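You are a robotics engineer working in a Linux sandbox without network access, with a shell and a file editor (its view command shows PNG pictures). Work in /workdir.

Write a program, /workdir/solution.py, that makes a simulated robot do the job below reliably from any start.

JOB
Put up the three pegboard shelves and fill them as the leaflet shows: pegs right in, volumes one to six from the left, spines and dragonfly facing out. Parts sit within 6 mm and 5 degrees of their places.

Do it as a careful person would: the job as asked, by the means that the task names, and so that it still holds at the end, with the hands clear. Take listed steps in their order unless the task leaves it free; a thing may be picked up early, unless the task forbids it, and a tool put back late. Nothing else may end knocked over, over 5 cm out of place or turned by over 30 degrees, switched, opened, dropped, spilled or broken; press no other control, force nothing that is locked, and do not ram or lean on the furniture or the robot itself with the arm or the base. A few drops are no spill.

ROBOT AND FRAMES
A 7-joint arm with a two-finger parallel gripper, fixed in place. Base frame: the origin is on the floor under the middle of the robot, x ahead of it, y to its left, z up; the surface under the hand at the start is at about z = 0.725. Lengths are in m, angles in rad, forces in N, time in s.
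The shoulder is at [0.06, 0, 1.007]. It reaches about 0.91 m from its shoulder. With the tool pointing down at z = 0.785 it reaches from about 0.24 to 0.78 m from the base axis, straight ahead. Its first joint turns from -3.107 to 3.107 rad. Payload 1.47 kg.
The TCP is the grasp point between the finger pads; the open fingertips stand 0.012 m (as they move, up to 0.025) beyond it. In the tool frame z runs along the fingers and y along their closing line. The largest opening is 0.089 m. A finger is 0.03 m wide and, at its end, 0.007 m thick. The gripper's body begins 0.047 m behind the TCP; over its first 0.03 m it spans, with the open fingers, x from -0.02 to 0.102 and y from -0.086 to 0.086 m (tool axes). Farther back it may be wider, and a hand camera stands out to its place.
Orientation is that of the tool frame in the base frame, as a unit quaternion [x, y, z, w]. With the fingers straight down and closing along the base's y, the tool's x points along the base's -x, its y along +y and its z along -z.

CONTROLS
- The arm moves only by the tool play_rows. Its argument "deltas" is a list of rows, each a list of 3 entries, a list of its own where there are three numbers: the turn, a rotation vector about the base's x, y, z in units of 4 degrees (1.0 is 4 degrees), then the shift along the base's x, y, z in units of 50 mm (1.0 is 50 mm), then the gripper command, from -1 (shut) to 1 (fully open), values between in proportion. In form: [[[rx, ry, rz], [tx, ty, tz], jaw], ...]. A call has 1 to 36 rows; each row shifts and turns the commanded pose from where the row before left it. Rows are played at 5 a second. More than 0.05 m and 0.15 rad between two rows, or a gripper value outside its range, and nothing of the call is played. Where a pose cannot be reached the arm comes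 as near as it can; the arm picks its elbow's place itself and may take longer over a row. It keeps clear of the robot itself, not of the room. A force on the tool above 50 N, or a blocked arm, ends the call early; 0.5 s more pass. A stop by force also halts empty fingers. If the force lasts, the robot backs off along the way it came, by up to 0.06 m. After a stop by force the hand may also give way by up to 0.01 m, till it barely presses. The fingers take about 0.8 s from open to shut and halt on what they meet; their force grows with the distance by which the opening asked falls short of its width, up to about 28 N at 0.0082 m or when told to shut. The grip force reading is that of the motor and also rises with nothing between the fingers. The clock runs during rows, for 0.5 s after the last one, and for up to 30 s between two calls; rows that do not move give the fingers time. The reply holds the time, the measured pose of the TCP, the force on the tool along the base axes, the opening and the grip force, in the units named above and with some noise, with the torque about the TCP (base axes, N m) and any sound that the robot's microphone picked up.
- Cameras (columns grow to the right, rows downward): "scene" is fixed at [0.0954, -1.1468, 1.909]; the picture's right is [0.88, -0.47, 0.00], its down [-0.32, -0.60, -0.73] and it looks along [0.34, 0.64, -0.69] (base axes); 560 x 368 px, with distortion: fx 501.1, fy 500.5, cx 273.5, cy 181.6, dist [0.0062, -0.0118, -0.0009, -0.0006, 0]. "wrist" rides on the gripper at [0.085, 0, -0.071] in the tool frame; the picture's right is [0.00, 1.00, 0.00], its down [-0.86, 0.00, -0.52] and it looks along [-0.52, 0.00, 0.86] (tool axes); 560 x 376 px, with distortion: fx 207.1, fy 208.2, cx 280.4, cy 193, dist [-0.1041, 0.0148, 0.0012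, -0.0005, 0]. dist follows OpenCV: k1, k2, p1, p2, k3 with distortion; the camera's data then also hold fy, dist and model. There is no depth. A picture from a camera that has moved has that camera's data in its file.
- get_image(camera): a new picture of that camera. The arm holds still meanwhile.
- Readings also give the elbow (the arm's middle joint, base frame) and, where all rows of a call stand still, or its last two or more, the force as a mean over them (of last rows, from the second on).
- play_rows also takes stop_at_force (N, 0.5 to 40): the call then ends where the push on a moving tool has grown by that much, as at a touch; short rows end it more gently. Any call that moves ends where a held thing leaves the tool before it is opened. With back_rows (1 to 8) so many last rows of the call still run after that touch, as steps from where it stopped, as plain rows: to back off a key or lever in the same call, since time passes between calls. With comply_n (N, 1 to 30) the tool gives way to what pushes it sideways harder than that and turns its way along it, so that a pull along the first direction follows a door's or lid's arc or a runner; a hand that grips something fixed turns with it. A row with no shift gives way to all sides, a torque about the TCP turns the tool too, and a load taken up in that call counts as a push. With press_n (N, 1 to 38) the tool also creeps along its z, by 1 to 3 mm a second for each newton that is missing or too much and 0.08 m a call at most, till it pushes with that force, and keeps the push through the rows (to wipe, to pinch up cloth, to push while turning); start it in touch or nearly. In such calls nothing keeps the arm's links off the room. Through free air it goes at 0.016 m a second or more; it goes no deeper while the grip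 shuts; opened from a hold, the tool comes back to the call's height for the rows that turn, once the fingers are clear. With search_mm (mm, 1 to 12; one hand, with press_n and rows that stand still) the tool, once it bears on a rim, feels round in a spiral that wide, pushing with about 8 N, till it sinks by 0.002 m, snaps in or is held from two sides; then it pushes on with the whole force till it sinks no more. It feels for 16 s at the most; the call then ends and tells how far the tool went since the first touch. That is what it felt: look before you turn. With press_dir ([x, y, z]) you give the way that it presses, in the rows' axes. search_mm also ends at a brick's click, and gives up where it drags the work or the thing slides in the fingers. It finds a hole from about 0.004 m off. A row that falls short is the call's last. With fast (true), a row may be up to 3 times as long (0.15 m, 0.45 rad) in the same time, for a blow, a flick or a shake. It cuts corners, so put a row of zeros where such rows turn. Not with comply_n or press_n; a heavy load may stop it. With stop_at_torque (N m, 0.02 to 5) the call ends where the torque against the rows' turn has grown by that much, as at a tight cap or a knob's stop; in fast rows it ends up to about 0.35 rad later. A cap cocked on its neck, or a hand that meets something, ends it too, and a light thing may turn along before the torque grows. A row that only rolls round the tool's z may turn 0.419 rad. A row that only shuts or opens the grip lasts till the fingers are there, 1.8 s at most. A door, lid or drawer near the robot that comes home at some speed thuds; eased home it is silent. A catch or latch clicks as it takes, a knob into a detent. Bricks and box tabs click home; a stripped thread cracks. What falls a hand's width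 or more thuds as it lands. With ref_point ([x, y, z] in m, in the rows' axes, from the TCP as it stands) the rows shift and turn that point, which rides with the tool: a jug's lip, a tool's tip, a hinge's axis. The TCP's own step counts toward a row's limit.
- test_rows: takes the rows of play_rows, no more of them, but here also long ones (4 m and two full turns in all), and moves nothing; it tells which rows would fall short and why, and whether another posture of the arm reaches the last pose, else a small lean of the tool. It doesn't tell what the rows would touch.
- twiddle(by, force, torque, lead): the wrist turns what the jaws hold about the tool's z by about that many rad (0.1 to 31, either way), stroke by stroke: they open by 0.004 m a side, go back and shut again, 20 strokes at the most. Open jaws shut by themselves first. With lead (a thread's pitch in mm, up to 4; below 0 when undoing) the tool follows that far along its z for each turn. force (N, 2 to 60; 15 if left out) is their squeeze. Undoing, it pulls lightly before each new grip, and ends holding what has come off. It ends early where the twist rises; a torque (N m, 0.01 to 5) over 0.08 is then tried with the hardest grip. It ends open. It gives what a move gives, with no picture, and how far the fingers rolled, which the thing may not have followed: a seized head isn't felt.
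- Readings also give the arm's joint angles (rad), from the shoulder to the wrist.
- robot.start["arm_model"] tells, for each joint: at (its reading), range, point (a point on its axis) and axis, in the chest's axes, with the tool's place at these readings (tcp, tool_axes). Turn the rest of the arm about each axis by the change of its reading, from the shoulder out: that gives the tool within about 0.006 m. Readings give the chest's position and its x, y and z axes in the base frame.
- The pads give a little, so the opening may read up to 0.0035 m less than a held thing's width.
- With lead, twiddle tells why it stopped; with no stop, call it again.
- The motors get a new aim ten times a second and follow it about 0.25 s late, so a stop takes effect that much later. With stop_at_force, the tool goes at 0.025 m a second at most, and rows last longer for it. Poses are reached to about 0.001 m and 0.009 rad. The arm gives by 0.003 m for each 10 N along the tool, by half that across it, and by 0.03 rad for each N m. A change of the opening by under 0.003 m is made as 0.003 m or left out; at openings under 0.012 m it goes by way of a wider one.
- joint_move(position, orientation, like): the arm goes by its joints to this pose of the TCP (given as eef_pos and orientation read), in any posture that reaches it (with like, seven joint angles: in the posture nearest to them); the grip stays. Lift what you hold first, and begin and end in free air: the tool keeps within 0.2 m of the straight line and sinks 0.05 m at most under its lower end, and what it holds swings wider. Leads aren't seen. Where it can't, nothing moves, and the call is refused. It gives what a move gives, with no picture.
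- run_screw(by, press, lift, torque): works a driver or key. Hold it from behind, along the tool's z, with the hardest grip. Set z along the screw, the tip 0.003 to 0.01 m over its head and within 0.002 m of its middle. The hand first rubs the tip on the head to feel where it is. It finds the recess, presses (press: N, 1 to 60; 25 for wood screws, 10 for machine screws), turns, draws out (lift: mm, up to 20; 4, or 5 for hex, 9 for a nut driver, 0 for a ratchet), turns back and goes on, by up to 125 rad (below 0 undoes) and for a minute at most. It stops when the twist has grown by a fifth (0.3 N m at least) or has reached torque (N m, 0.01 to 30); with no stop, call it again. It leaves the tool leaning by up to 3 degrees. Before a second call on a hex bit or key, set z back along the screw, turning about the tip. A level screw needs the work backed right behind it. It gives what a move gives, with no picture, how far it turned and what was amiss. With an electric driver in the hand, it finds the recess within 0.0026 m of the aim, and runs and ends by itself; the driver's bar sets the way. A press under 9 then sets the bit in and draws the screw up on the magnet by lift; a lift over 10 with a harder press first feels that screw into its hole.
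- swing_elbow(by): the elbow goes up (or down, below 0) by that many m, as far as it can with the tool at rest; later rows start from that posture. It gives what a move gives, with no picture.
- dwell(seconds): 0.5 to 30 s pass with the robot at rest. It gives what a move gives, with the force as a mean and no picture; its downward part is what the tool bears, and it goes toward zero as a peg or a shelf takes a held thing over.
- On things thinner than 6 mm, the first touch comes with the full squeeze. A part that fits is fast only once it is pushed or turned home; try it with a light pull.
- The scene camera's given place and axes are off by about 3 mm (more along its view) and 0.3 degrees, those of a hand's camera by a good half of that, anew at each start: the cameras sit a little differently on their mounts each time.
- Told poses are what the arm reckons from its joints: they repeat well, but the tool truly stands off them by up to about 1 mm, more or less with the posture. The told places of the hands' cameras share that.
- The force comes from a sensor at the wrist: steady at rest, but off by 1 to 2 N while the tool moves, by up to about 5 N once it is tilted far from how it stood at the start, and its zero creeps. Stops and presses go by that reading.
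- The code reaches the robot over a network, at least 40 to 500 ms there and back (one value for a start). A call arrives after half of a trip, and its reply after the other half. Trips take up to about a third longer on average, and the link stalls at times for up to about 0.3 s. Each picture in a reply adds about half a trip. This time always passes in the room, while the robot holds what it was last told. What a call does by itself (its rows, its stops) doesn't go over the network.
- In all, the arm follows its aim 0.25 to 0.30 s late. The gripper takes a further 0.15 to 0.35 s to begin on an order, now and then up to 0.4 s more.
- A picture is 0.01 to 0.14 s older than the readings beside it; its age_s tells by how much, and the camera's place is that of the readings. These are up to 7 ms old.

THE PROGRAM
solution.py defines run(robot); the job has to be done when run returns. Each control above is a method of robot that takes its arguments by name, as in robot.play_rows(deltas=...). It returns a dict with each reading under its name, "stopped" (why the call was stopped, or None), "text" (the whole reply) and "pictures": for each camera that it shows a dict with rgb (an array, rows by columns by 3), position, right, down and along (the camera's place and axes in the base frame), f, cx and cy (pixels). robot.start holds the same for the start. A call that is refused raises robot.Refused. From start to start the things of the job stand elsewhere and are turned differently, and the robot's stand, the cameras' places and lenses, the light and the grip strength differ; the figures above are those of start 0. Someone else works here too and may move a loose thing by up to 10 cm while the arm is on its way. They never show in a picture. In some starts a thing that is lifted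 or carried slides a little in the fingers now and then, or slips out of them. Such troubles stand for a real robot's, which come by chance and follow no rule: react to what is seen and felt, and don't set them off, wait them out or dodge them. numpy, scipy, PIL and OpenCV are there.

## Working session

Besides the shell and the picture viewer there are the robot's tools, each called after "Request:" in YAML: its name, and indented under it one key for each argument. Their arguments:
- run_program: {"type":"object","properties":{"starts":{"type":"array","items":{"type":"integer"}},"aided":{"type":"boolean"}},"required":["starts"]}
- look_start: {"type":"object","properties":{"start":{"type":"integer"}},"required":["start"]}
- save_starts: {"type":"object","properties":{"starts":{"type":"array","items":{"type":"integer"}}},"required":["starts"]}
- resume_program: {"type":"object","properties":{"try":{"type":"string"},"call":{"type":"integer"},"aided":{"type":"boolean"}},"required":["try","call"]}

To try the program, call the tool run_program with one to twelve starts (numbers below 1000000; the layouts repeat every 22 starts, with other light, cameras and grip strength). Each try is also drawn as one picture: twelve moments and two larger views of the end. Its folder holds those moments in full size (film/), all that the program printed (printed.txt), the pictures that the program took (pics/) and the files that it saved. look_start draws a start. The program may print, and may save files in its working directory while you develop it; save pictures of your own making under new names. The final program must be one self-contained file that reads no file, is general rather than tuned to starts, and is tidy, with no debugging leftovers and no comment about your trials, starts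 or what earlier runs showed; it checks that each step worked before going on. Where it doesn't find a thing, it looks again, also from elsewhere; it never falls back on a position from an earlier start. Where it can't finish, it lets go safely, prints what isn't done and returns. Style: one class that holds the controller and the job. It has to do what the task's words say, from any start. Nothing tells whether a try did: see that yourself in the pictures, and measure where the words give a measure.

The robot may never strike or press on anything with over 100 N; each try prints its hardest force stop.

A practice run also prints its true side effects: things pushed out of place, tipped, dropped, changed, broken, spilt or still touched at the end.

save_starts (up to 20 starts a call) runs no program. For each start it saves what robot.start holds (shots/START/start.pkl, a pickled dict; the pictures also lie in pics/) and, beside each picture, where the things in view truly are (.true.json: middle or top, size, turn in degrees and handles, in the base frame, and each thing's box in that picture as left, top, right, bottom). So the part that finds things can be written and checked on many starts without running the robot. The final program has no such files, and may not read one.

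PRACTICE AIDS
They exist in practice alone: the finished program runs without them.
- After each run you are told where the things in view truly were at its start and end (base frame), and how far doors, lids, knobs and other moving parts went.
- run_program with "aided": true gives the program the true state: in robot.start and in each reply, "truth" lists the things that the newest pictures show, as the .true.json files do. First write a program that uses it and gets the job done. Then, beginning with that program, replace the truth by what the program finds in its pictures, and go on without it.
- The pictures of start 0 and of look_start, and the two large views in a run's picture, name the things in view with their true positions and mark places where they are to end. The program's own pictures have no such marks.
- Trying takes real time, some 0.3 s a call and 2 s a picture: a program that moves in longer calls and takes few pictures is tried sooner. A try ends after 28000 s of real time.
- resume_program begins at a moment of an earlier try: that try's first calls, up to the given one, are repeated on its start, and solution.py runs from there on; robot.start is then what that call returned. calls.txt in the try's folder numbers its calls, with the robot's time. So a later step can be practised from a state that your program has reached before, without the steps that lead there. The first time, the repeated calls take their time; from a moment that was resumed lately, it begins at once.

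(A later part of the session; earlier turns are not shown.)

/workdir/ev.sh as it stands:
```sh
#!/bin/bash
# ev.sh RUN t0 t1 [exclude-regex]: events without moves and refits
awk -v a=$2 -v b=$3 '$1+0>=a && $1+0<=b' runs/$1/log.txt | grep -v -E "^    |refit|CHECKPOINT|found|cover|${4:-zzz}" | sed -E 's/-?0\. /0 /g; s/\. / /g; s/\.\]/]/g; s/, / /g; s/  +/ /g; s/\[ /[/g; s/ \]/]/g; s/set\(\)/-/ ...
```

```bash
cd /workdir && cat src/d_seek.py src/g_check.py
```

```text
    # --------------------------------------------- looking for parts in any pose

    def edge_volume(self, views, corner, cells, screens):
        """For each of the lines and each voxel, how strongly the views show an edge there that runs that way."""
        axes = [corner[k] + VOXEL * np.arange(cells[k], dtype=np.float32) for k in (2, 1, 0)]
        voxels = np.stack(np.meshgrid(*axes, indexing='ij')[::-1], -1)
        coarse = voxels[2::5, 2::5, 2::5]
        parent = np.arange(coarse[..., 0].size).reshape(coarse.shape[:3]).repeat(5, 0).repeat(5, 1).repeat(5, 2).ravel()
        found, total = np.zeros((len(LINES), parent.size), np.uint16), np.ones(parent.size, np.uint16)
        voxels, coarse = voxels.reshape(-1, 3), coarse.reshape(-1, 1, 3)
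        for view in views:
            gx, gy = (layer / view.layers[0] for layer in view.layers[1:])
            double = (gy * gy - gx * gx).sum(2) - 2j * (gx * gy).sum(2)
            strength = np.sqrt(np.abs(double))
            double *= np.sqrt(strength / (strength + 0.04)) / (strength ** 2 + 1e-9)
            maps = np.maximum((double[..., None] * np.exp(-2j * np.pi * np.arange(12) / 12)).real, 0).astype(np.float32) ** 2
            maps = cv2.dilate(maps, np.ones((3, 3)))
            maps = (np.maximum(maps - 0.6 * cv2.blur(maps, (25, 25)), 0) * 255).astype(np.uint8)
            u, v = np.clip(self.project(view, voxels) + 0.5, 0, np.array(maps.shape[1::-1]) - 1).astype(int).T
            shown = np.nonzero(view.free[v, u] & (np.linalg.norm(voxels - view.T[:3, 3], axis=1)
                                                  < self.ranges(view, screens)[v, u] - VOXEL))[0]
            run = self.project(view, coarse + LINES * MM) - self.project(view, coarse)
            bins = np.round(np.arctan2(run[..., 1], run[..., 0]) * 12 / np.pi).astype(np.int8).T % 12
            first, block = ((v * maps.shape[1] + u) * 12)[shown], parent[shown]
            for sums, line in zip(found, bins):
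                sums[shown] += maps.ravel()[first + line[block]]
            total[shown] += 1
        return (found // total).astype(np.uint8).reshape(len(LINES), *cells[::-1])

    def volume_spots(self, kind, volume, corner, leanings, count):
        """The poses at which a kind's edges, as they show from above, meet the most in an edge volume.

        Each leaning is a direction that points down, with the heights of the lowest point to be tried.
        """
        edges, radius = KINDS[kind].edges, np.linalg.norm(KINDS[kind].half)
        pad = int(radius / VOXEL) + 2
        windows = np.lib.stride_tricks.sliding_window_view(
            np.pad(volume, ((0, 0), (0, 2 * pad), (pad, pad), (pad, pad))), volume.shape[2:], (2, 3))
        best, which, poses = np.zeros(volume.shape[2:], np.float32), np.zeros(volume.shape[2:], int), []
        for down, heights in leanings:
            lean = attitude(down)
            shown, along = showing(edges, -down, 0.2)
            some = np.nonzero(shown)[0][np.linspace(0, shown.sum() - 1, min(shown.sum(), 48)).astype(int)]
            lean[2, 3] = (edges[:, :3] @ down).max()
            still = kind in ROUND and abs(down[2]) > 0.999
            for yaw in np.arange(0, 2 * np.pi, 7 if still else max(0.009 / radius, 5 * DEG)):
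                T = turn(EZ * yaw) @ lean
                x, y, z = np.round(carried(T, edges[some, :3]) / VOXEL).astype(int).T
                line = np.abs(along[some] @ T[:3, :3].T @ LINES.T).argmax(1)
                for level in np.round(np.array(heights) / VOXEL).astype(int):
                    score = windows[line, z + level, y + pad, x + pad].sum(0, np.uint16) / np.float32(255 * (len(some) + 6))
                    which[score > best] = len(poses)
                    np.maximum(best, score, out=best)
                    poses.append(moved(T, z=level * VOXEL))
        return [moved(poses[which[j, i]], corner + VOXEL * np.array([i, j, 0])) for j, i in self.summits(best, 5, count)]

    def sightings(self, thing, views, floor, extent):
        """Fits of a thing in any pose on or above an area of a floor; the best come first, and no two are alike."""
        kind, screens = thing.kind, self.world(thing).boxes[1:]
        cells = np.ceil(np.r_[2 * np.array(extent), 0.135] / VOXEL / 5).astype(int) * 5
        corner = floor[:3, 3] - np.r_[extent, 0]
        volume = self.edge_volume(views, corner, cells, screens)
        stances = [down for down in STANCES[kind] if kind not in SLABS or down.min() < 0]
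        low = [down for down in downs(kind) if np.abs(down) @ thing.shape.half < thing.shape.half.min() + 0.02]
        found, kept = [], []
        for moves, count, leanings in (
                (self.flat_moves(0.005, 5 * DEG), 12, [(down, [0]) for down in stances]),
                (ALL_MOVES, 12, [(down, np.arange(0.008, 0.11, 0.006)) for down in stances]),
                (ALL_MOVES, 16, [(down, [0]) for down in downs(kind)] + [(down, [0.008, 0.016]) for down in low])):
            found += [self.rated(thing, self.fit(thing.shape.edges, T, views, screens, moves).T, views, floor)
                      for T in self.volume_spots(kind, volume, corner, leanings, count)]
        for fit in sorted(found, key=lambda fit: -fit.merit):
            if all(np.linalg.norm((fit.T - other.T)[:3, 3]) > 0.02 for other in kept):
                kept.append(fit)
        return kept

    @staticmethod
    def rested(thing, T, floor):
        """A pose set square on a floor if it is nearly so, and whether it was; a round thing is rolled so that y is level."""
        T = inverse(floor) @ T
        if thing.kind == 'peg':
            T = T @ turn(EX * np.arctan2(-T[2, 1], T[2, 2]))
        elif thing.kind in ROUND:
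            T = T @ turn(EZ * np.arctan2(-T[2, 1], -T[2, 0]))
        down = T[:3, :3] @ max(STANCES[thing.kind], key=lambda down: -T[2, :3] @ down)
        level = shift(T[:3, 3]) @ attitude(down) @ shift(-T[:3, 3]) @ T
        lowest = carried(level, thing.shape.edges[:, :3])[:, 2].min()
        resting = -down[2] > np.cos(2 * DEG + 0.002 / thing.shape.half.max()) and -0.01 < lowest < 0.003
        return floor @ (moved(level, z=-lowest) if resting else T), resting

    def rated(self, thing, T, views, floor):
        """A thing's fit at about a pose, with a merit that also counts its colours and how it meets the room."""
        boxes = self.world(thing).boxes
        T, resting = self.rested(thing, T, floor)
        fit = self.fit(thing.shape.edges, T, views, boxes[1:], self.flat_moves(0.002, DEG), scales=(1.0,))
        points = carried(fit.T, np.vstack([np.zeros(3), thing.shape.edges[:, :3]]))
        inside = np.einsum('bji,bnj->bni', boxes[:, :3, :3], points - boxes[:, None, :3, 3])
        depth = (boxes[:, None, 3, :3] - np.abs(inside)).min(2).max(0)
        looks = self.looks_of(thing.kind, fit.T, views, boxes[1:])
        likeness = self.cover_likeness(thing, looks) if thing.kind == 'book' else self.likeness(thing.kind, looks)
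        oddness = 8 * np.mean(depth > 0.005) + 2 * (depth[0] > 0.003) + 100 * max(-0.004 - depth.max(), 0)
        fit.parts = (likeness, np.mean(depth > 0.005), depth[0], depth.max(), resting)  #D
        fit.merit = fit.score * likeness * np.exp(-oddness) + 0.03 * resting
        return fit

    def cover_likeness(self, thing, looks):
        """How well the tint of the covers suits a volume, and no other volume better, from 0 to 1."""
        sides = [looks[side] for side in ('left', 'right') if not np.isnan(looks[side][0])]
        if not sides:
            return 0.8 * self.likeness('book', looks)
        seen, misses = np.mean(sides, axis=0) - np.mean(sides), {}
        for name, cover in COVERS.items():
            tint = cover - cover.mean()
            misses[name] = np.linalg.norm(seen - tint * np.clip(seen @ tint / (tint @ tint), 0.35, 0.8))
        return float(np.clip(1.4 - 9 * misses[thing.name] + 6 * min(misses.values()), 0.2, 1))

    def print_evidence(self, thing, T, views, screens):
        """How well the prints that show bear out a pose: above 0 if they do, below if they do not."""
        total, sign = 0.0, -1 if thing.name == PALE_VOLUME else 1
        for on, beside, normal, contrast in thing.shape.marks:
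            found, weights = 0.0, 1e-6
            for view in views:
                way = view.T[:3, 3] - carried(T, on.mean(0))
                inked, plain = (self.colour_of(carried(T, points), T[:3, :3] @ normal, [view], screens) for points in (on, beside))
                if len(inked) + len(plain) > 0.9 * (len(on) + len(beside)):
                    weight = (0.3 * way @ T[:3, :3] @ normal / (way @ way)) ** 2
                    found, weights = found + weight * sign * (inked.mean() - plain.mean()) / contrast, weights + weight
            total += (np.clip(found / weights, -1, 1) - 0.5) * min(weights / 0.3, 1)
        return total

    def right_way_round(self, thing, T, views):
        """Of the half turns that keep a thing's outline, the one that its edges and its prints bear out best."""
        screens = self.world(thing).boxes[1:]

        def merit(T):
            return (self.fit(thing.shape.edges, T, views, screens, self.flat_moves(0.001, 0), scales=(1.0,)).score
                    + 0.15 * self.print_evidence(thing, T, views, screens)
                    - 0.004 * np.linalg.norm(twist_between(thing.last, T)[3:]))

        return max((T @ flip for flip in FLIPS), key=merit) if thing.kind in SLABS else T

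    def polished(self, thing, T, views, floor):
        """The best fit of a thing near a pose, which may be well off along one of its axes or the wrong way round."""
        edges, screens = thing.shape.edges, self.world(thing).boxes[1:]
        best = self.fit(edges, T, views, screens, ALL_MOVES)
        for moves in [np.r_[axis * 0.022, 0, 0, 0][None] for axis in T[:3, :3].T] + [ALL_MOVES * 1.5, ALL_MOVES * 0.5]:
            best = max(best, self.fit(edges, best.T, views, screens, moves, ALL_MOVES[3:] * 0.3 * (len(moves) == 1)),
                       key=lambda fit: fit.score)
        return max((self.rated(thing, self.right_way_round(thing, pose, views), views, floor) for pose in (best.T, T)),
                   key=lambda fit: fit.merit)

    def haunts(self, point):
        """The areas in which to look for what was last at a point, the likeliest first, as floor and half sizes."""
        x, y, _ = carried(inverse(self.board), point) / MM
        middles = [(np.clip(x, -480, -100), np.clip(y, -800, 330))]
        middles += sorted(itertools.product((-450, -130), (-800, -430, -60, 300)),
                          key=lambda middle: np.hypot(middle[0] - x, middle[1] - y))
        found = [(self.board @ shift(x * MM, y * MM), (0.24, 0.24)) for x, y in middles]
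        for shelf in self.shelves():
            offset = carried(inverse(shelf.T), point)
            gap = (np.abs(offset) - shelf.shape.half)[:2].max()
            found.insert(len(found) if gap > 0.12 or offset[2] < 0 else int(gap > 0),
                         (shelf.T @ shift(z=0.008), shelf.shape.half[:2] + 0.04))
        return found

    def look_over(self, floor):
        """Pictures of an area from all sides. Whatever they do not show at its known pose counts as lost."""
        self.set_jaws(OPENING)
        point = floor[:3, 3] + 0.02 * EZ
        views = (self.views_of(point, 0.36, TABLE_SIDES) if floor[2, 3] < TABLE + 0.01
                 else self.views_of(point, 0.28, SHELF_SIDES, heading(self.board)))
        for thing in self.things:
            if thing.T is not None and np.linalg.norm(thing.T[:3, 3] - point) < 0.3 and not (
                    thing.kind in HOLDERS and thing.placed):
                fit = self.refit(thing, views)
                if fit.count > 150 and fit.score < 0.25:
                    self.lose(thing, thing.T)
                elif fit.count > 150 and np.linalg.norm((fit.T - thing.T)[:3, 3]) > (0.007 if thing.placed else 0.003):
                    thing.T, thing.placed = fit.T, False
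        return views

    def close_views(self, thing, T):
        self.set_jaws(OPENING)
        return self.views_of(T[:3, 3], 0.19 + 0.4 * thing.shape.half.max(), CLOSE_SIDES)

    def seek(self, thing):
        """Looks for a lost thing, first round where it was last known, and measures it from near by."""
        best = Record(merit=0.0)
        self.log('SEEK', thing.name, thing.last[:3, 3].round(3))  #D
        for count, (floor, extent) in enumerate(self.haunts(thing.last[:3, 3])):
            views = self.look_over(floor)
            for fit in self.sightings(thing, views, floor, extent)[:2] if views else ():
                if best.merit < 0.45 and fit.merit > max(0.24, best.merit - 0.05):
                    self.log('sighted', fit.T[:3, 3].round(3), round(fit.merit, 2), round(fit.score, 2))  #D
                    fit = self.polished(thing, fit.T, views + self.close_views(thing, fit.T), floor)
                    best = max(best, fit, key=lambda fit: fit.merit)
            if best.merit > max(0.45 - 0.015 * count, 0.33):
                break
        if best.merit < 0.25:
            thing.setbacks += SETBACKS // 2
            raise RuntimeError(f'the {thing.name} was not found')
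        thing.T, thing.movable, thing.unsure = best.T, True, True
        thing.placed = thing.kind != 'peg' and self.fault(thing) < 0.7
        self.log('FOUND', thing.name, best.T[:3, 3].round(3), 'up', best.T[2, :3].round(2), round(best.merit, 2), np.round(best.parts, 2), self.truly(best.T, thing))  #D
        self.checkpoint('sought ' + thing.name)  #D

    def remeasure(self, thing):
        """Measures anew, in all its freedoms, a thing that may not lie quite as it is thought to."""
        views, floor, thing.last = self.close_views(thing, thing.T), self.floor_under(thing.T[:3, 3]), thing.T
        fits = [self.polished(thing, T, views, floor) for T in (thing.T, self.refit(thing, views, 0.022, 14 * DEG).T)]
        if views and max(fit.merit for fit in fits) < 0.45:
            around = moved(floor, (thing.T - floor)[:3, 3] * (1, 1, 0))
            fits += [self.polished(thing, fit.T, views, floor) for fit in self.sightings(thing, views, around, (0.12, 0.12))[:2]]
        best = max(fits, key=lambda fit: fit.merit)
        self.log('REMEASURE', thing.name, (twist_between(thing.T, best.T) * ([1000] * 3 + [57.3] * 3)).round(), 'up', best.T[2, :3].round(2), round(best.merit, 2), self.truly(best.T, thing))  #D
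        if best.merit < 0.3:
            self.lose(thing, thing.T)
            raise RuntimeError(f'the {thing.name} is not where it was left')
        thing.T = best.T
    # ----------------------------------------------------------- checks by eye

    @staticmethod
    def lose(thing, T):
        """Notes that a thing has to be looked for, and near which pose."""
        thing.T, thing.last, thing.placed, thing.movable = None, T, False, False

    def refit(self, thing, views, reach=0.008, angle=5 * DEG, T=None):
        """Fits a thing anew on its support, near where it is thought to be."""
        T = thing.T if T is None else T
        is_round = SYMMETRY.get(thing.kind, 1) > 2 and T[2, 2] > 0.99
        fit = self.fit(thing.shape.edges, T, views, self.world(thing).boxes[1:],
                       self.flat_moves(reach, 0 if is_round else angle))
        self.log('refit', thing.name, len(views), reach, (twist_between(T, fit.T) * ([1000] * 3 + [57.3] * 3)).round(1), round(fit.score, 2), round(fit.count), self.truly(fit.T, thing))  #D
        return fit

    def confirm(self, thing, views):
        """Refits a thing; false if the newest view does not show it at about that pose."""
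        fit = self.refit(thing, views, 0.011)
        close, wide = (self.refit(thing, views[-1:], *span, fit.T) for span in ((0.002, DEG), (0.022, 12 * DEG)))
        if close.score < min(0.22, 0.004 * close.count) or wide.score > close.score + 0.15:
            return False
        thing.T = fit.T
        return True

    def views_of(self, point, distance, sides, bearing=None):
        """Pictures of a point from each side (degrees round it and from above), or as near to that as the arm gets."""
        bearing, views = np.arctan2(point[1], point[0]) if bearing is None else bearing, []
        for side, slope in sides:
            for share, lower, more in ((1, 0, 0), (1, 15, 0.03), (0.5, 0, 0.05), (0.5, 25, 0.08)):
                yaw = bearing + side * share * DEG
                eye = point - slant((slope + lower) * DEG, yaw)[:3, 2] * (distance + more)
                view = self.look_from(eye, slope + lower + 20, yaw / DEG)
                if view:
                    views.append(view)
                    break
        return views

    def misplacement(self, thing):
        """The shift and turn of a thing from its place, along the pegboard's axes."""
        return (twist_between(thing.goal, thing.T).reshape(2, 3) @ self.board[:3, :3]).ravel()

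    def fault(self, thing):
        """How much of the tolerance a thing's misplacement uses up."""
        miss = self.misplacement(thing)
        return max(np.linalg.norm(miss[:3]) / 0.006, np.linalg.norm(miss[3:]) / (5 * DEG))

    def inspect(self, thing):
        """Measures a thing at the pegboard from two sides, and notes whether it is in its place."""
        middle = thing.T[:3, 3]
        views = self.views_of(middle, 0.2 + 0.3 * thing.shape.half.max(), ((-18, 30), (18, 30)), heading(self.board))
        if views and not self.confirm(thing, views):
            self.lose(thing, thing.T)
            raise RuntimeError(f'the {thing.name} does not stand where it was left')
        thing.placed = self.fault(thing) < min(0.55 + 0.1 * thing.tries, 0.95)
        self.log('INSPECT', thing.name, (self.misplacement(thing) * ([1000] * 3 + [57.3] * 3)).round(1), thing.placed, self.truly(thing.goal, thing))  #D

    def fingers(self):
        return posed(self.T, hand_boxes(self.width + 0.003)[:6])

    def finger_play(self):
        """The small twists of a held thing that come of the fingers' give."""
        pad, (across, closing, along) = carried(self.T, PAD * EZ), self.T[:3, :3].T
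        return np.array([np.r_[closing * 0.0005, 0, 0, 0]] + [
            np.r_[np.cross(axis, carried(self.T, self.held.grip[:3, 3]) - pad), axis] * 0.5 * DEG for axis in (across, along)])

    def learn_grip(self):
        """Finds where the thing just gripped sits along the pads, and notes the edges that it shows there."""
        thing, closing, self.held_edges = self.held, self.T[:3, 1], None
        if thing.kind == 'plant':
            return
        views, edges, T = [self.look()], thing.shape.edges, self.T @ thing.grip
        ends = edges[np.abs(edges[:, 3:6] @ T[:3, :3].T @ closing) > 0.7]
        level = np.r_[unit(np.cross(closing, EZ)), 0, 0, 0][None]
        close, wide = (self.fit(ends, T, views, self.fingers(), level * reach) for reach in (0.002, 0.012))
        if wide.score > max(0.3, close.score + 0.08):
            T = wide.T
        elif close.score > 0.2:
            T = close.T
        self.log('learn', thing.name, (twist_between(self.T @ thing.grip, T)[:3] * 1000).round(1), round(close.score, 2), round(wide.score, 2), self.truly(T, thing))  #D
        thing.grip, self.held_down = inverse(self.T) @ T, -self.T[2, :3]
        moves = np.pad(self.T[:3, :3].T * 0.002, ((0, 0), (0, 3)))
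        shown = self.fit(edges, T, views, self.fingers(), moves, self.finger_play()).T
        peaks = self.edge_peaks(edges, shown, views[0], self.fingers(), 0.003)
        if peaks:
            value = peaks.value * np.exp(-0.5 * (peaks.place / 1.5) ** 2)
            place = np.take_along_axis(peaks.place, value.argmax(1)[:, None], 1)
            edges = edges.copy()
            edges[peaks.index, :3] += (peaks.pull * place / (peaks.pull ** 2).sum(1, keepdims=True)) @ shown[:3, :3]
            edges[:, :3] = carried(inverse(T) @ shown, edges[:, :3])
            self.held_edges = np.delete(edges, peaks.index[value.max(1) < 0.15], 0)

    def slid_pose(self, views, down):
        """Where views that share the tool's pose show the held thing, if clearly not where it was; else None.

        Its weight can only make it slide down and swing toward hanging.
        """
        T, pad = self.T @ self.held.grip, carried(self.T, PAD * EZ)
        arm = T[:3, 3] - pad
        closing = self.T[:3, 1] * (1 if np.cross(arm, down) @ self.T[:3, 1] > 0 else -1)
        hanging = np.arctan2(np.cross(arm, down) @ closing, arm @ down)

        def fit_from(slide, swing, scale):
            seed = shift(pad + down * slide) @ turn(closing * swing * DEG) @ shift(-pad) @ T
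            moves = np.array([np.r_[down * 0.007, 0, 0, 0], np.r_[np.cross(down, closing) * (0.001 + 0.15 * slide), 0, 0, 0],
                              np.r_[np.cross(closing, seed[:3, 3] - pad), closing] * 7 * DEG])
            fit = self.fit(self.held_edges, seed, views, self.fingers(), moves * scale, self.finger_play())
            change = twist_between(T, fit.T).reshape(2, 3)
            swung = change[1] @ closing
            fit.T = twisted(T, np.r_[change[0] - closing * (change[0] @ closing), closing * swung])
            slid = carried(fit.T @ inverse(T), pad) - pad
            odd = np.linalg.norm(slid - down * max(slid @ down, 0)) - 0.2 * np.linalg.norm(slid)
            fit.merit = (fit.score - np.linalg.norm(slid) - 0.1 * abs(swung) - 100 * max(odd - 0.0015, 0)
                         - max(-swung - 0.1, 0) * min(np.linalg.norm(np.cross(arm, down)) / 0.01, 1))
            return fit

        still = fit_from(0, 0, 0.1)
        far = still.score < 0.35
        swings = [swing for swing in (0, -12, 12, -25, 25, 38, 51, 64)[:5 + 3 * far] if swing * DEG < max(hanging, 0.2) + 0.3]
        best = max((fit_from(slide, swing, 1) for slide in (0.004, 0.016, 0.028, 0.04, 0.052)[:3 + 2 * far]
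                    for swing in swings), key=lambda fit: fit.merit)
        self.log('SLID' if best.merit > max(still.score + 0.06, 0.3) else 'grip', self.held.name, len(views), round(still.score, 2), round(best.score, 2), (twist_between(T, best.T) * ([1000] * 3 + [57.3] * 3)).round(), self.truly(T, self.held))  #D
        return best.T if best.merit > max(still.score + 0.06, 0.3) else None

    def follow_grip(self):
        """Looks whether the held thing has slid down or swung between the pads, and corrects its grip.

        A slide counts only if it also shows before another background.
        """
        if self.held_edges is None:
            return
        first, here = self.look(), self.T
        down, self.held_down = unit((self.held_down - here[2, :3]) * (1, 0, 1)), -here[2, :3]
        if self.slid_pose([first], here[:3, :3] @ down) is None:
            return
        self.rise(0.04)
        self.check_load()
        first.T, second = self.T @ inverse(here) @ first.T, self.look()
        newest, both = (self.slid_pose(views, self.T[:3, :3] @ down) for views in ([second], [first, second]))
        if newest is not None:
            agreed = both is not None and np.linalg.norm(twist_between(newest, both) * (1, 1, 1, 0.06, 0.06, 0.06)) < 0.008
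            self.held.grip = inverse(self.T) @ (both if agreed else newest)
        self.creep(here)
```

```bash
cd /workdir && grep -n "dropped plant" runs/031_start124/log.txt | head -2; T=$(grep "TROUBLE dropped plant" runs/031_start124/log.txt | cut -d. -f1); ./ev.sh 031_start124 $T 6500 "learn|grip " 170 | head -60; grep -E "TROUBLE" runs/031_start124/log.txt | cut -c1-80 | head -40 | tr '\n' ';' | sed 's/TROUBLE //g'
```

```text
3498:5533.5 TROUBLE dropped plant
5533.5 TROUBLE dropped plant
5533.5 SEEK plant [0.593 -0.101 1.048]
5736.5 sighted [0.783 0.18 0.748] 0.24 0.22
5869.9 SEEK plant [0.593 -0.101 1.048]
5896.1 sighted [0.755 0.06 0.751] 0.3 0.67
6225.4 FOUND plant [0.755 0.06 0.751] up [-0.98 0 0.21] 0.29 [0.44 0 -0.03 0 0] 
6225.4 plan plant None
6225.4 plan plant None
6225.4 loose plant None None
6225.4 TROUBLE there is no way to take the plant to its place
6254.1 refused [-1.22 1.01 1.6 2.84 0.65 -1.26 -1.14] [0.503 0.042 0.912]
6257.4 plan plant None
6257.4 plan plant None
6257.4 loose plant None None
6257.4 TROUBLE there is no way to take the plant to its place
6284.8 plan frame (- 2.4 [0.777 0.271] '' [0.0 0.0 0.0] 'straight' [0.0 0.0 1.0] 0.016 [-5.0 0.0 2.0] [0.39 -0.68 -0.62])
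6333.0 released off [-0.2 1 0 0 0 -0.1]
6341.6 INSPECT frame [0.5 1.8 0 0 0 0.2] True 
6341.6 plan vase (- 2.0 [0.756 0.201] '' [0.0 0.0 100.0] 'straight' [0.0 0.0 1.0] 0.016 [-4.0 0.0 46.0] [-0.6 -0.48 -0.64])
6384.4 released off [0.2 -0.5 0.5 0.1 -0.2 0.1]
6394.6 INSPECT vase [0.9 0.6 0 0 0 0.1] True 
6411.0 INSPECT volume 1 [2.4 1.3 0 0 0 0] True  blue [2.2 1.1 0.1] yaw 0 tilt 2
500.4 dropped right bookend;897.0 the left board cannot be put there as it is held;918.8 the left board slipped out of the fingers;1075.6 dropped right board;1427.9 the volume 3 is not where it was;1607.6 dropped volume 3;1754.4 the fingers did not get hold of the right board;2187.7 the fingers did not get hold of the left bookend;2253.2 the fingers did not get hold of the left bookend;2320.7 the fingers did not get hold of the left bookend;2387.6 the fingers did not get hold of the left bookend;2476.7 the fingers did not get hold of the left bookend;2558.3 dropped volume 6;2750.2 dropped volume 1;2862.0 the volume 2 slipped out of the fingers;2940.6 dropped volume 2;3248.4 the volume 2 slipped out of the fingers;3468.5 the volume 3 slipped out of the fingers;3680.0 dropped volume 4;3932.7 the arm found no way there;3997.1 the volume 4 slipped out of the fingers;4233.6 the fingers did not get hold of the volume 4;4365.7 the fingers did not get hold of the volume 4;4686.9 dropped volume 5;4771.2 the volume 5 cannot be put there as it is held;5106.3 the right bookend slipped out of the fingers;5291.9 the right bookend slipped out of the fingers;5533.5 dropped plant;5869.9 the plant was not found;6225.4 there is no way to take the plant to its place;6257.4 there is no way to take the plant to its place;
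```

View /workdir/runs/031_start124/film.png

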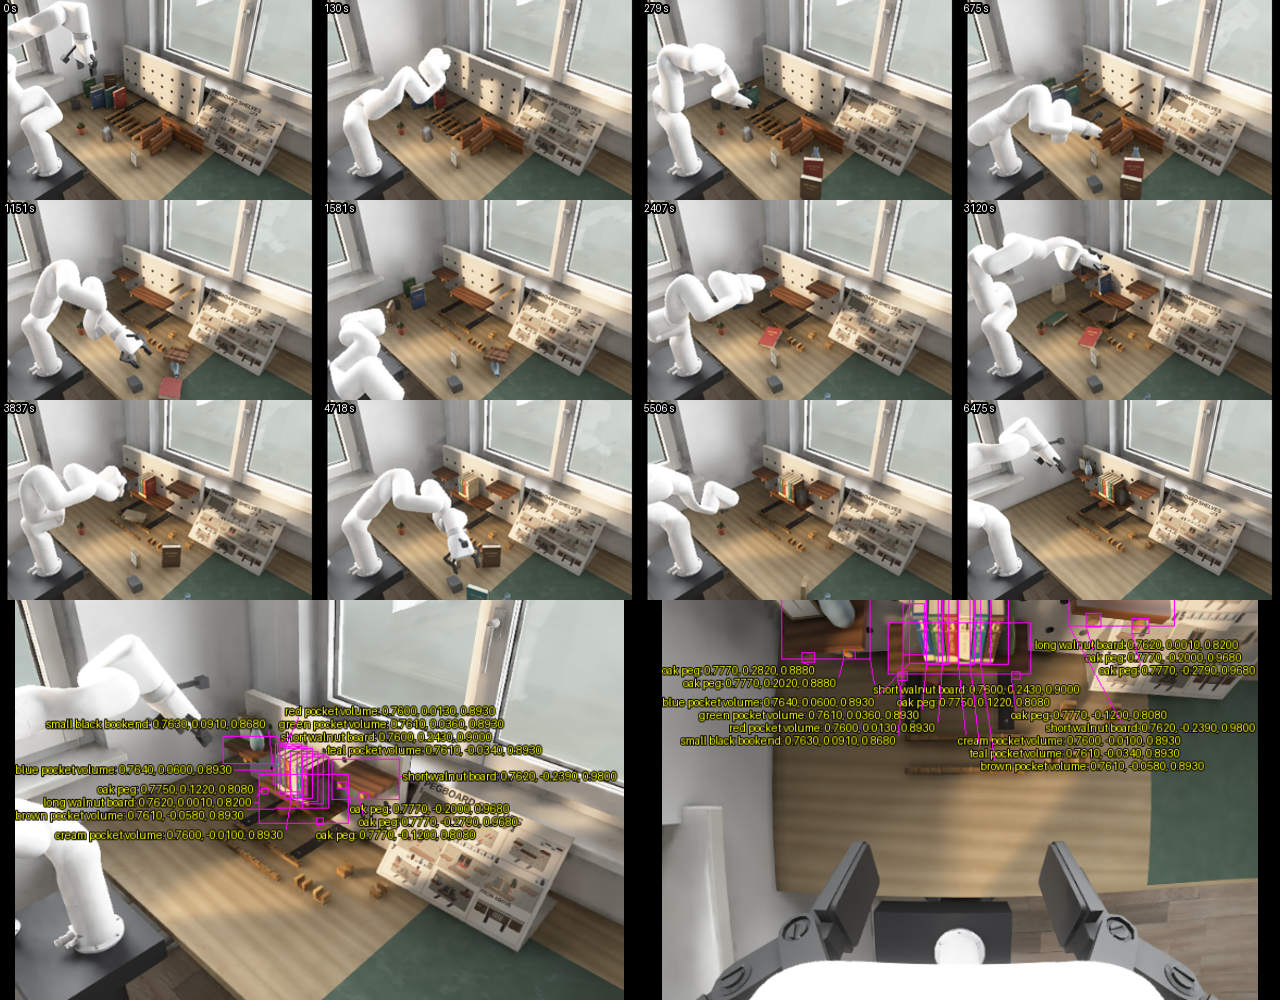

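```bash
cd /workdir && ./ev.sh 031_start124 2100 2560 "learn|grip " 170 | head -32; echo; grep -E "^ +2(17[5-9]|18[0-7])\." runs/031_start124/log.txt | cut -c1-170 | sed -E 's/\[[^]]*\] F/F/'; echo; grep TROUBLE runs/031_start135/log.txt | cut -c1-80 | tr '\n' ';' | sed 's/TROUBLE //g'
```

```text
2146.7 released off [0.9 0.2 0.5 0 -0.1 -0.1]
2161.3 INSPECT right board [0.9 0.9 0 0 0 0] True  short [0.3 0.1 0.1] yaw 0 tilt 2
2161.3 plan left bookend (- 5.0 [0.435 -0.469] 'aside' [0.0 0.0 14.0] 'straight' [0.0 0.0 1.0] 0.028 [0.0 -7.0 17.0] [0.15 0.21 -0.97])
2187.7 TROUBLE the fingers did not get hold of the left bookend
2210.3 refused [0.65 -1.05 0.4 3.1 -2.99 -0.04 -2.89] [0.263 0.201 0.912]
2215.1 refused [0.71 -1.33 0.33 3.07 -3.01 -0.35 -2.92] [0.237 0.182 0.95]
2215.1 refused [0.52 -1.63 0.06 2.83 -2.95 -0.91 3.01] [0.182 0.125 1.05]
2224.7 plan left bookend (- 7.1 [0.435 -0.469] 'aside' [0.0 0.0 -26.0] 'straight' [0.0 0.0 1.0] 0.039 [5.0 -1.0 6.0] [-0.06 0.25 -0.97])
2253.2 TROUBLE the fingers did not get hold of the left bookend
2276.4 refused [0.63 -1.01 0.41 3.09 -3.01 -0.02 -2.87] [0.268 0.203 0.912]
2290.5 refused [0.55 -1.34 0.17 3.1 -2.74 -0.35 2.87] [0.243 0.183 0.95]
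2290.5 refused [0.67 -1.3 0.29 3.07 -2.97 -0.33 -3.01] [0.243 0.183 0.95]
2293.5 plan left bookend (- 8.7 [0.435 -0.469] 'aside' [0.0 0.0 14.0] 'straight' [0.0 0.0 1.0] 0.028 [0.0 -7.0 17.0] [0.15 0.21 -0.97])
2320.7 TROUBLE the fingers did not get hold of the left bookend
2343.2 refused [0.65 -1.05 0.42 3.1 -3.01 -0.04 -2.85] [0.263 0.201 0.912]
2355.8 refused [0.52 -1.39 0.15 3.11 -2.71 -0.39 2.82] [0.238 0.182 0.95]
2355.8 refused [0.71 -1.32 0.33 3.07 -3.01 -0.35 -2.92] [0.237 0.182 0.95]
2357.5 refused [0.49 -1.64 0.05 2.83 -2.93 -0.91 2.96] [0.182 0.125 1.05]
2361.6 plan left bookend (- 9.6 [0.435 -0.469] 'aside' [0.0 0.0 -26.0] 'straight' [0.0 0.0 1.0] 0.039 [5.0 -1.0 6.0] [-0.06 0.25 -0.97])
2387.6 TROUBLE the fingers did not get hold of the left bookend
2411.2 refused [0.63 -1.02 0.4 3.09 -3.01 -0.02 -2.89] [0.268 0.202 0.912]
2441.9 refused [0.69 -1.29 0.32 3.07 -3.01 -0.33 -2.93] [0.242 0.183 0.95]
2449.7 plan left bookend (- 10.8 [0.435 -0.469] 'aside' [0.0 0.0 14.0] 'straight' [0.0 0.0 1.0] 0.028 [0.0 -8.0 4.0] [0.15 0.21 -0.97])
2476.7 TROUBLE the fingers did not get hold of the left bookend
2497.4 refused [0.65 -1.05 0.42 3.1 -3.01 -0.04 -2.85] [0.262 0.201 0.912]
2510.2 refused [0.59 -1.37 0.21 3.09 -2.8 -0.38 2.99] [0.237 0.182 0.95]
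2510.2 refused [0.71 -1.33 0.33 3.07 -3.01 -0.36 -2.92] [0.237 0.182 0.95]
2519.4 plan left bookend ({'volume 6'} 14.8 [0.435 -0.469] 'aside' [0.0 0.0 0.0] 'straight' [0.0 0.0 1.0] 0.016 [0.0 -13.0 3.0] [0.38 0.32 -0.87])
2519.4 plan volume 6 (- 3.8 [0.495 -0.409] 'aside' [0.0 0.0 0.0] 'straight' [0.0 0.0 1.0] 0.016 [-0.0 0.0 29.0] [0.0 0.0 -1.0])
2558.3 TROUBLE dropped volume 6
2558.3 SEEK volume 6 [0.555 -0.031 0.955]

    2175.2 play 1 {} [0.4318, 0.3556, 0.8472] F [0.2, 1.3, 0.4] w 0.0763 0.1 
    2176.2 play 1 {} [0.4319, 0.3556, 0.8474] F [0.5, 1.2, 0.6] w 0.0763 0.1 
    2179.7 play 14 {'stop_at_force': 8} [0.4321, 0.3529, 0.7821] F [0.4, 1.1, 0.3] w 0.0763 0.0 
    2180.6 play 1 {} [0.4319, 0.3545, 0.7822] F [0.3, 1.5, -0.1] w 0.0763 0.0 
    2182.5 play 1 {} [0.4323, 0.3544, 0.7825] F [0.9, -1.6, 3.0] w 0.0549 27.2 
    2183.8 play 2 {} [0.4322, 0.3545, 0.7825] F [1.4, -1.1, 2.8] w 0.0549 27.9 
    2185.0 play 1 {} [0.4311, 0.3548, 0.7819] F [0.0, 1.2, -0.1] w 0.0759 0.1 
    2186.2 play 3 {} [0.4323, 0.354, 0.8481] F [0.5, 1.2, -0.2] w 0.0759 0.1 
    2187.7 play 4 {} [0.4306, 0.3546, 0.9455] F [0.4, 1.1, 0.0] w 0.0759 0.1 

444.3 dropped peg 3;1223.6 dropped volume 1;1516.8 the fingers did not get hold of the volume 1;1960.6 there is no way to take the volume 1 to its place;2372.2 there is no way to take the volume 1 to its place;2698.5 dropped volume 2;2847.8 dropped volume 3;3161.8 dropped volume 5;3408.7 the fingers did not get hold of the volume 5;3646.4 dropped volume 6;4074.5 dropped plant;4272.4 dropped frame;
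```

```bash
cd /workdir && for r in runs/02[3-9]_* runs/03*; do [ -f $r/log.txt ] && awk -v r=$r '/ plan (left bookend|right bookend|frame) \(set\(\)/ && !/\[0.0, 0.0, -?0.0\], .(straight|slanted|drawn)/ {p=$0; n=0; next} p!="" && /(learn|TROUBLE)/ {match(p,/\[[-0-9., ]*\], .(straight|slanted|drawn).*/); print r, substr(p,1,28), substr(p,RSTART,75), "=>", substr($0,1,50); p=""}' $r/log.txt; done | sed 's/runs\///; s/_start/_/; s/\.0//g; s/, / /g' | cut -c1-190 | head -40; ./ev.sh 031_start135 1223 2450 "learn|grip |AUDIT|refused" 150 | head -50
```

```text
023_15 1207.3 plan left bookend (se 1207.3 plan left bookend (set() 7.3 [0.762 04] '' [-14 -0] Fal => 1239.3 learn left bookend [ 2.7 -0.3  0. ] 0.41 0.
023_15 1890.2 plan right bookend (s 1890.2 plan right bookend (set() 1.5 [0.406 -0.49] 'aside' [0 0] => 1915.3 learn right bookend [ 0.5 -0.1  0. ] 0.38 0
023_15 1954.3 plan right bookend (s 1954.3 plan right bookend (set() 10.3 [0.743 -0.17] '' [0 0] Fal => 1982 learn right bookend [0. 0. 0.] 0.17 0.17 tr
023_15 2153.8 plan frame (set() 1. 2153.8 plan frame (set() 1.9 [0.777 0.22] '' [0 0] False 016 => 2177.3 learn frame [-0.2 -0.1  0. ] 0.4 0.4 
023_2 691.4 plan frame (set() 3 691.4 plan frame (set() 3 [0.315 -0.391] 'aside' [0 0] False  => 725.3 learn frame [-0.1  0.1  0. ] 0.48 0.48 
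023_20 162.3 plan frame (set() 7.1 162.3 plan frame (set() 7.1 [0.256 -0.57] 'aside' [-12 -0] False => 193.5 learn frame [ 2.4 -0.1  0. ] 0.21 0.21 
023_21 186.9 plan left bookend (set 186.9 plan left bookend (set() 6.3 [0.434 -0.471] 'aside' [14 0] => 213.5 learn left bookend [4.2 6.  0. ] 0.23 0.31 t
023_21 376.2 plan frame (set() 4.7 376.2 plan frame (set() 4.7 [0.494 -0.561] 'aside' [0 0] False  => 401 learn frame [-1.6  0.5  0. ] 0.26 0.26 
023_21 432.3 plan right bookend (se 432.3 plan right bookend (set() 2.5 [0.254 -0.411] 'aside' [0 0] => 458.6 learn right bookend [-0.1  0.6  0. ] 0.37 0.
023_21 1345.5 plan left bookend (se 1345.5 plan left bookend (set() 3.9 [0.762 088] '' [0 0] False => 1381.2 learn left bookend [ 0. -0.  0.] 0.34 0.34 
023_21 1959.5 plan right bookend (s 1959.5 plan right bookend (set() 7.8 [0.762 -0.122] '' [0 0] Fal => 1984.7 learn right bookend [ 0.1 -0.1  0. ] 0.27 0
023_21 2088.4 plan frame (set() 2. 2088.4 plan frame (set() 2.4 [0.777 0.268] '' [0 0] False 016 => 2116.8 learn frame [ 0.2 -0.2  0. ] 0.46 0.46 
023_9 202.6 plan right bookend (se 202.6 plan right bookend (set() 7.1 [0.464 -0.451] 'aside' [14 0] => 226.6 learn right bookend [0.3 0.2 0. ] 0.22 0.24 
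024_2 592.1 plan frame (set() 2.9 592.1 plan frame (set() 2.9 [0.315 -0.391] 'aside' [0 0] False  => 617.7 learn frame [-0.3  0.4  0. ] 0.52 0.52 
024_2 1200.5 plan left bookend (se 1200.5 plan left bookend (set() 3.7 [0.762 0.139] '' [0 0] False => 1228.1 learn left bookend [0.1 0.  0. ] 0.3 0.3 tr
024_2 1836.4 plan right bookend (s 1836.4 plan right bookend (set() 2 [0.315 -0.541] 'aside' [0 0] => 1866 learn right bookend [-1.4 -1.6  0. ] 0.23 0
024_2 1906 plan right bookend (s 1906 plan right bookend (set() 11.3 [0.742 -071] '' [0 0] Fa => 1930.9 learn right bookend [-0.1  0.2  0. ] 0.21 0
024_2 1964.9 plan frame (set() 3. 1964.9 plan frame (set() 3.3 [0.777 0.319] '' [0 0] False 016 => 1990.3 learn frame [-0.3  0.5  0. ] 0.46 0.46 
024_20 168.5 plan frame (set() 7.2 168.5 plan frame (set() 7.2 [0.256 -0.57] 'aside' [-12 -0] False => 196.9 learn frame [ 1.6 -0.   0. ] 0.21 0.21 
024_20 1076.2 plan left bookend (se 1076.2 plan left bookend (set() 3.6 [0.406 -0.36] 'aside' [0 0]  => 1099 learn left bookend [-0.7 -0.   0. ] 0.32 0.
024_20 1126.9 plan left bookend (se 1126.9 plan left bookend (set() 7.6 [0.763 -01] '' [-14 -0] Fa => 1156 learn left bookend [0. 0. 0.] 0.18 0.21 tru
024_20 1696.1 plan right bookend (s 1696.1 plan right bookend (set() 13.6 [0.743 -0.22] '' [14 0] Tr => 1719.7 learn right bookend [0. 0. 0.] 0.15 0.1 tru
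024_20 1910.2 plan frame (set() 3. 1910.2 plan frame (set() 3 [0.778 0.17] '' [0 0] False 016 => 1937.9 learn frame [ 0.1 -0.4  0. ] 0.38 0.38 
024_6 922.7 plan frame (set() 2.9 922.7 plan frame (set() 2.9 [0.256 -0.701] 'aside' [0 0] False  => 944.3 learn frame [0.1 0.4 0. ] 0.52 0.52 
024_6 1336.8 plan left bookend (se 1336.8 plan left bookend (set() 3.6 [0.406 -0.34] 'aside' [0 0]  => 1360.6 learn left bookend [-0.4 -0.3  0. ] 0.45 0.
024_6 1389.9 plan left bookend (se 1389.9 plan left bookend (set() 6.7 [0.763 04] '' [-14 -0] Fal => 1414.5 learn left bookend [0. 0. 0.] 0.17 0.16 tru
024_6 2012 plan right bookend (s 2012 plan right bookend (set() 9.5 [0.743 -0.17] '' [0 0] Fals => 2044.9 learn right bookend [-0.3  0.2  0. ] 0.22 0
024_6 2198.9 plan frame (set() 2. 2198.9 plan frame (set() 2.4 [0.778 0.22] '' [0 0] False 016 => 2223.1 learn frame [-0.1  0.3  0. ] 0.38 0.38 
024_9 172.2 plan right bookend (se 172.2 plan right bookend (set() 6.8 [0.464 -0.451] 'aside' [14 0] => 195.1 learn right bookend [0.3 0.2 0. ] 0.2 0.27 t
024_9 967.8 plan left bookend (set 967.8 plan left bookend (set() 2.5 [0.494 -0.361] 'aside' [0 0]  => 987.7 learn left bookend [-0.  -0.7  0. ] 0.36 0.3
024_9 1015 plan left bookend (se 1015 plan left bookend (set() 6.5 [0.761 0.14] '' [-14 -0] Fal => 1038.7 learn left bookend [ 2.1 -3.   0. ] 0.11 0.
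024_9 1627.3 plan right bookend (s 1627.3 plan right bookend (set() 7.9 [0.741 -07] '' [0 0] Fals => 1646.4 learn right bookend [0. 0. 0.] 0.18 0.19 tr
024_9 1785.5 plan frame (set() 1. 1785.5 plan frame (set() 1.9 [0.374 -0.511] 'aside' [0 0] False => 1809.3 learn frame [0.4 0.1 0. ] 0.51 0.51 
024_9 1836.1 plan frame (set() 3. 1836.1 plan frame (set() 3 [0.776 0.32] '' [0 0] False 016 => 1857.6 learn frame [ 0. -0.  0.] 0.35 0.35 
025_0 4490.9 plan right bookend (s [0 0 14] 'slanted' [-0 -0 1] 028 [17 -1 4] [ => 4516 learn right bookend [0. 0. 0.] 07 0.2 tru
025_3 5437.1 plan right bookend (s [0 0 26] 'slanted' [-0 -0 1] 039 [17 -1 -6]  => 5463.7 learn right bookend [0. 0. 0.] 0.12 0.12 tr
029_103 1679.6 plan right bookend (s [0 0 14] 'straight' [-0 -0 1] 028 [17 -1 -6] => 1701.4 learn right bookend [0. 0. 0.] 08 0.17 tr
029_104 275.6 plan left bookend (set [0 0 26] 'straight' [0 0 1] 039 [-17 -1 4] [ => 305.9 learn left bookend [0. 0. 0.] 02 0.27 trut
029_104 1795.1 plan right bookend (s [-14 -0 -0] 'drawn out' [1 0 0] 028 [13 -1 -22. => 1825.4 learn right bookend [1.5 0.5 0. ] 0.36 0.36
030_0 3421.4 plan right bookend (s [0 0 14] 'slanted' [-0 -0 1] 028 [17 -1 4] [ => 3446.5 learn right bookend [0.4 0.7 0. ] 0.27 0.27
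1223.6 TROUBLE dropped volume 1
1223.6 SEEK volume 1 [0.618 -0.128 0.954]
1247.4 sighted [0.619 -0.204 0.749] 0.59 0.59
1264.5 FOUND volume 1 [0.619 -0.204 0.749] up [-0.22 0.98 0.03] 0.61 [1 0 -0.02 0 0]  blue [-1 1.5 0.9] yaw 5 tilt 89
1264.5 plan left board (- 6.2 [0.762 0.139] '' [0.0 0.0 0.0] 'straight' [0.0 0.0 1.0] 0.016 [-37.0 0.0 0.0] [0.5 0.0 -0.87])
1301.7 SLID left board 1 0.41 0.49 [1 -1 0 0 0 1]  short [0.1 -1.2 -0.6] yaw 0 tilt 1
1303.5 SLID left board 2 0.46 0.54 [1 -1 0 0 0 1]  short [-0.3 -1.3 -0.5] yaw 0 tilt 2
1313.9 released off [0 -0.4 1.2 -0.1 -0.2 -0.1]
1332.4 INSPECT left board [1.2 -1.9 0 0 0 0.2] True  short [-0.1 -0.9 0.1] yaw 0 tilt 2
1332.4 plan right board (- 3.1 [0.763 -0.341] '' [0.0 0.0 0.0] 'straight' [0.0 0.0 1.0] 0.016 [-23.0 0.0 0.0] [0.0 -0.0 -1.0])
1375.4 released off [0.1 -0.5 0.4 0.1 0.1 0.2]
1385.0 INSPECT right board [1.5 -2.2 0 0 0 0.2] True  short [-0.5 -0.9 0.1] yaw 0 tilt 2
1385.0 plan left bookend ({'volume 5'} 13.9 [0.763 -0.011] '' [0.0 0.0 0.0] 'straight' [0.0 0.0 1.0] 0.016 [-17.0 -1.0 4.0] [0.28 -0.78 -0.56])
1385.0 plan volume 5 (- 5.9 [0.466 -0.661] 'aside' [0.0 0.0 0.0] 'straight' [0.0 0.0 1.0] 0.016 [-10.0 0.0 36.0] [0.09 -0.24 -0.97])
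1423.2 released off [0.5 0 0 -0.1 -0.2 0.3]
1427.6 plan left bookend (- 3.6 [0.763 -0.011] '' [0.0 0.0 0.0] 'straight' [0.0 0.0 1.0] 0.016 [-17.0 -1.0 4.0] [0.28 -0.78 -0.56])
1471.9 released off [-0.2 -0.6 0.5 0 0.1 0.4]
1480.2 INSPECT left bookend [1.3 -1.9 0 0 0 0.2] True  small [-330.7 244.1 -102.9] yaw -20 tilt 0
1480.2 plan volume 1 (- 12.7 [0.256 -0.602] 'aside' [0.0 0.0 -40.0] 'straight' [0.0 0.0 1.0] 0.036 [-50.0 0.0 50.0] [0.6 -0.08 -0.79])
1516.8 TROUBLE the fingers did not get hold of the volume 1
1542.8 SEEK volume 1 [0.619 -0.203 0.749]
1562.8 sighted [0.647 -0.203 0.746] 0.63 0.63
1584.4 FOUND volume 1 [0.647 -0.203 0.747] up [-0.14 0.99 -0.01] 0.64 [1 0 -0.01 0 0]  blue [-1.6 1.2 0.3] yaw -8 tilt 91
1584.4 plan volume 1 None
1584.4 plan volume 1 None
1584.4 shift 8.2 [2 -16 0] shove -
1584.4 loose volume 1 shove (- np.float64(0.5))
1633.0 REMEASURE volume 1 [1 0 0 -2 4 3] up [-0.07 0.99 -0.11] 0.66  blue [-0.2 1.1 -0.3] yaw 35 tilt 96
1633.0 plan volume 1 None
1633.0 plan volume 1 None
1633.0 shift 9.1 [3 -16 0] shove -
1633.0 loose volume 1 shove (- np.float64(1.8))
1680.0 REMEASURE volume 1 [0 -2 -3 -4 2 0] up [-0.04 1 -0.06] 0.68  blue [-1.1 0.3 -0.4] yaw 31 tilt 94
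1680.0 plan volume 1 None
1680.0 plan volume 1 None
1680.0 shift 8.8 [-3 16 -0] drag -
1680.0 shift 8.1 [-4 24 -0] drag -
1680.0 loose volume 1 drag (- np.float64(1.1))
1718.9 REMEASURE volume 1 [4 -20 -6 -5 1 0] up [-0.04 1 -0.06] 0.68  blue [-1 0.3 -0.4] yaw 28 tilt 94
1718.9 plan volume 1 None
1718.9 plan volume 1 None
1718.9 shift 11.1 [-3 16 -0] drag -
1718.9 shift 10.3 [-4 24 -0] drag -
1718.9 loose volume 1 drag (- np.float64(1.4))
1766.9 REMEASURE volume 1 [4 -22 -6 -6 3 1] up [-0.04 1 -0.06] 0.68  blue [-1.4 0.9 -0.3] yaw 28 tilt 94
1766.9 plan volume 1 None
1766.9 plan volume 1 None
1766.9 shift 10.1 [-3 16 -0] drag -
1766.9 shift 9.4 [-5 24 -0] drag -
1766.9 loose volume 1 drag (- np.float64(1.1))
```

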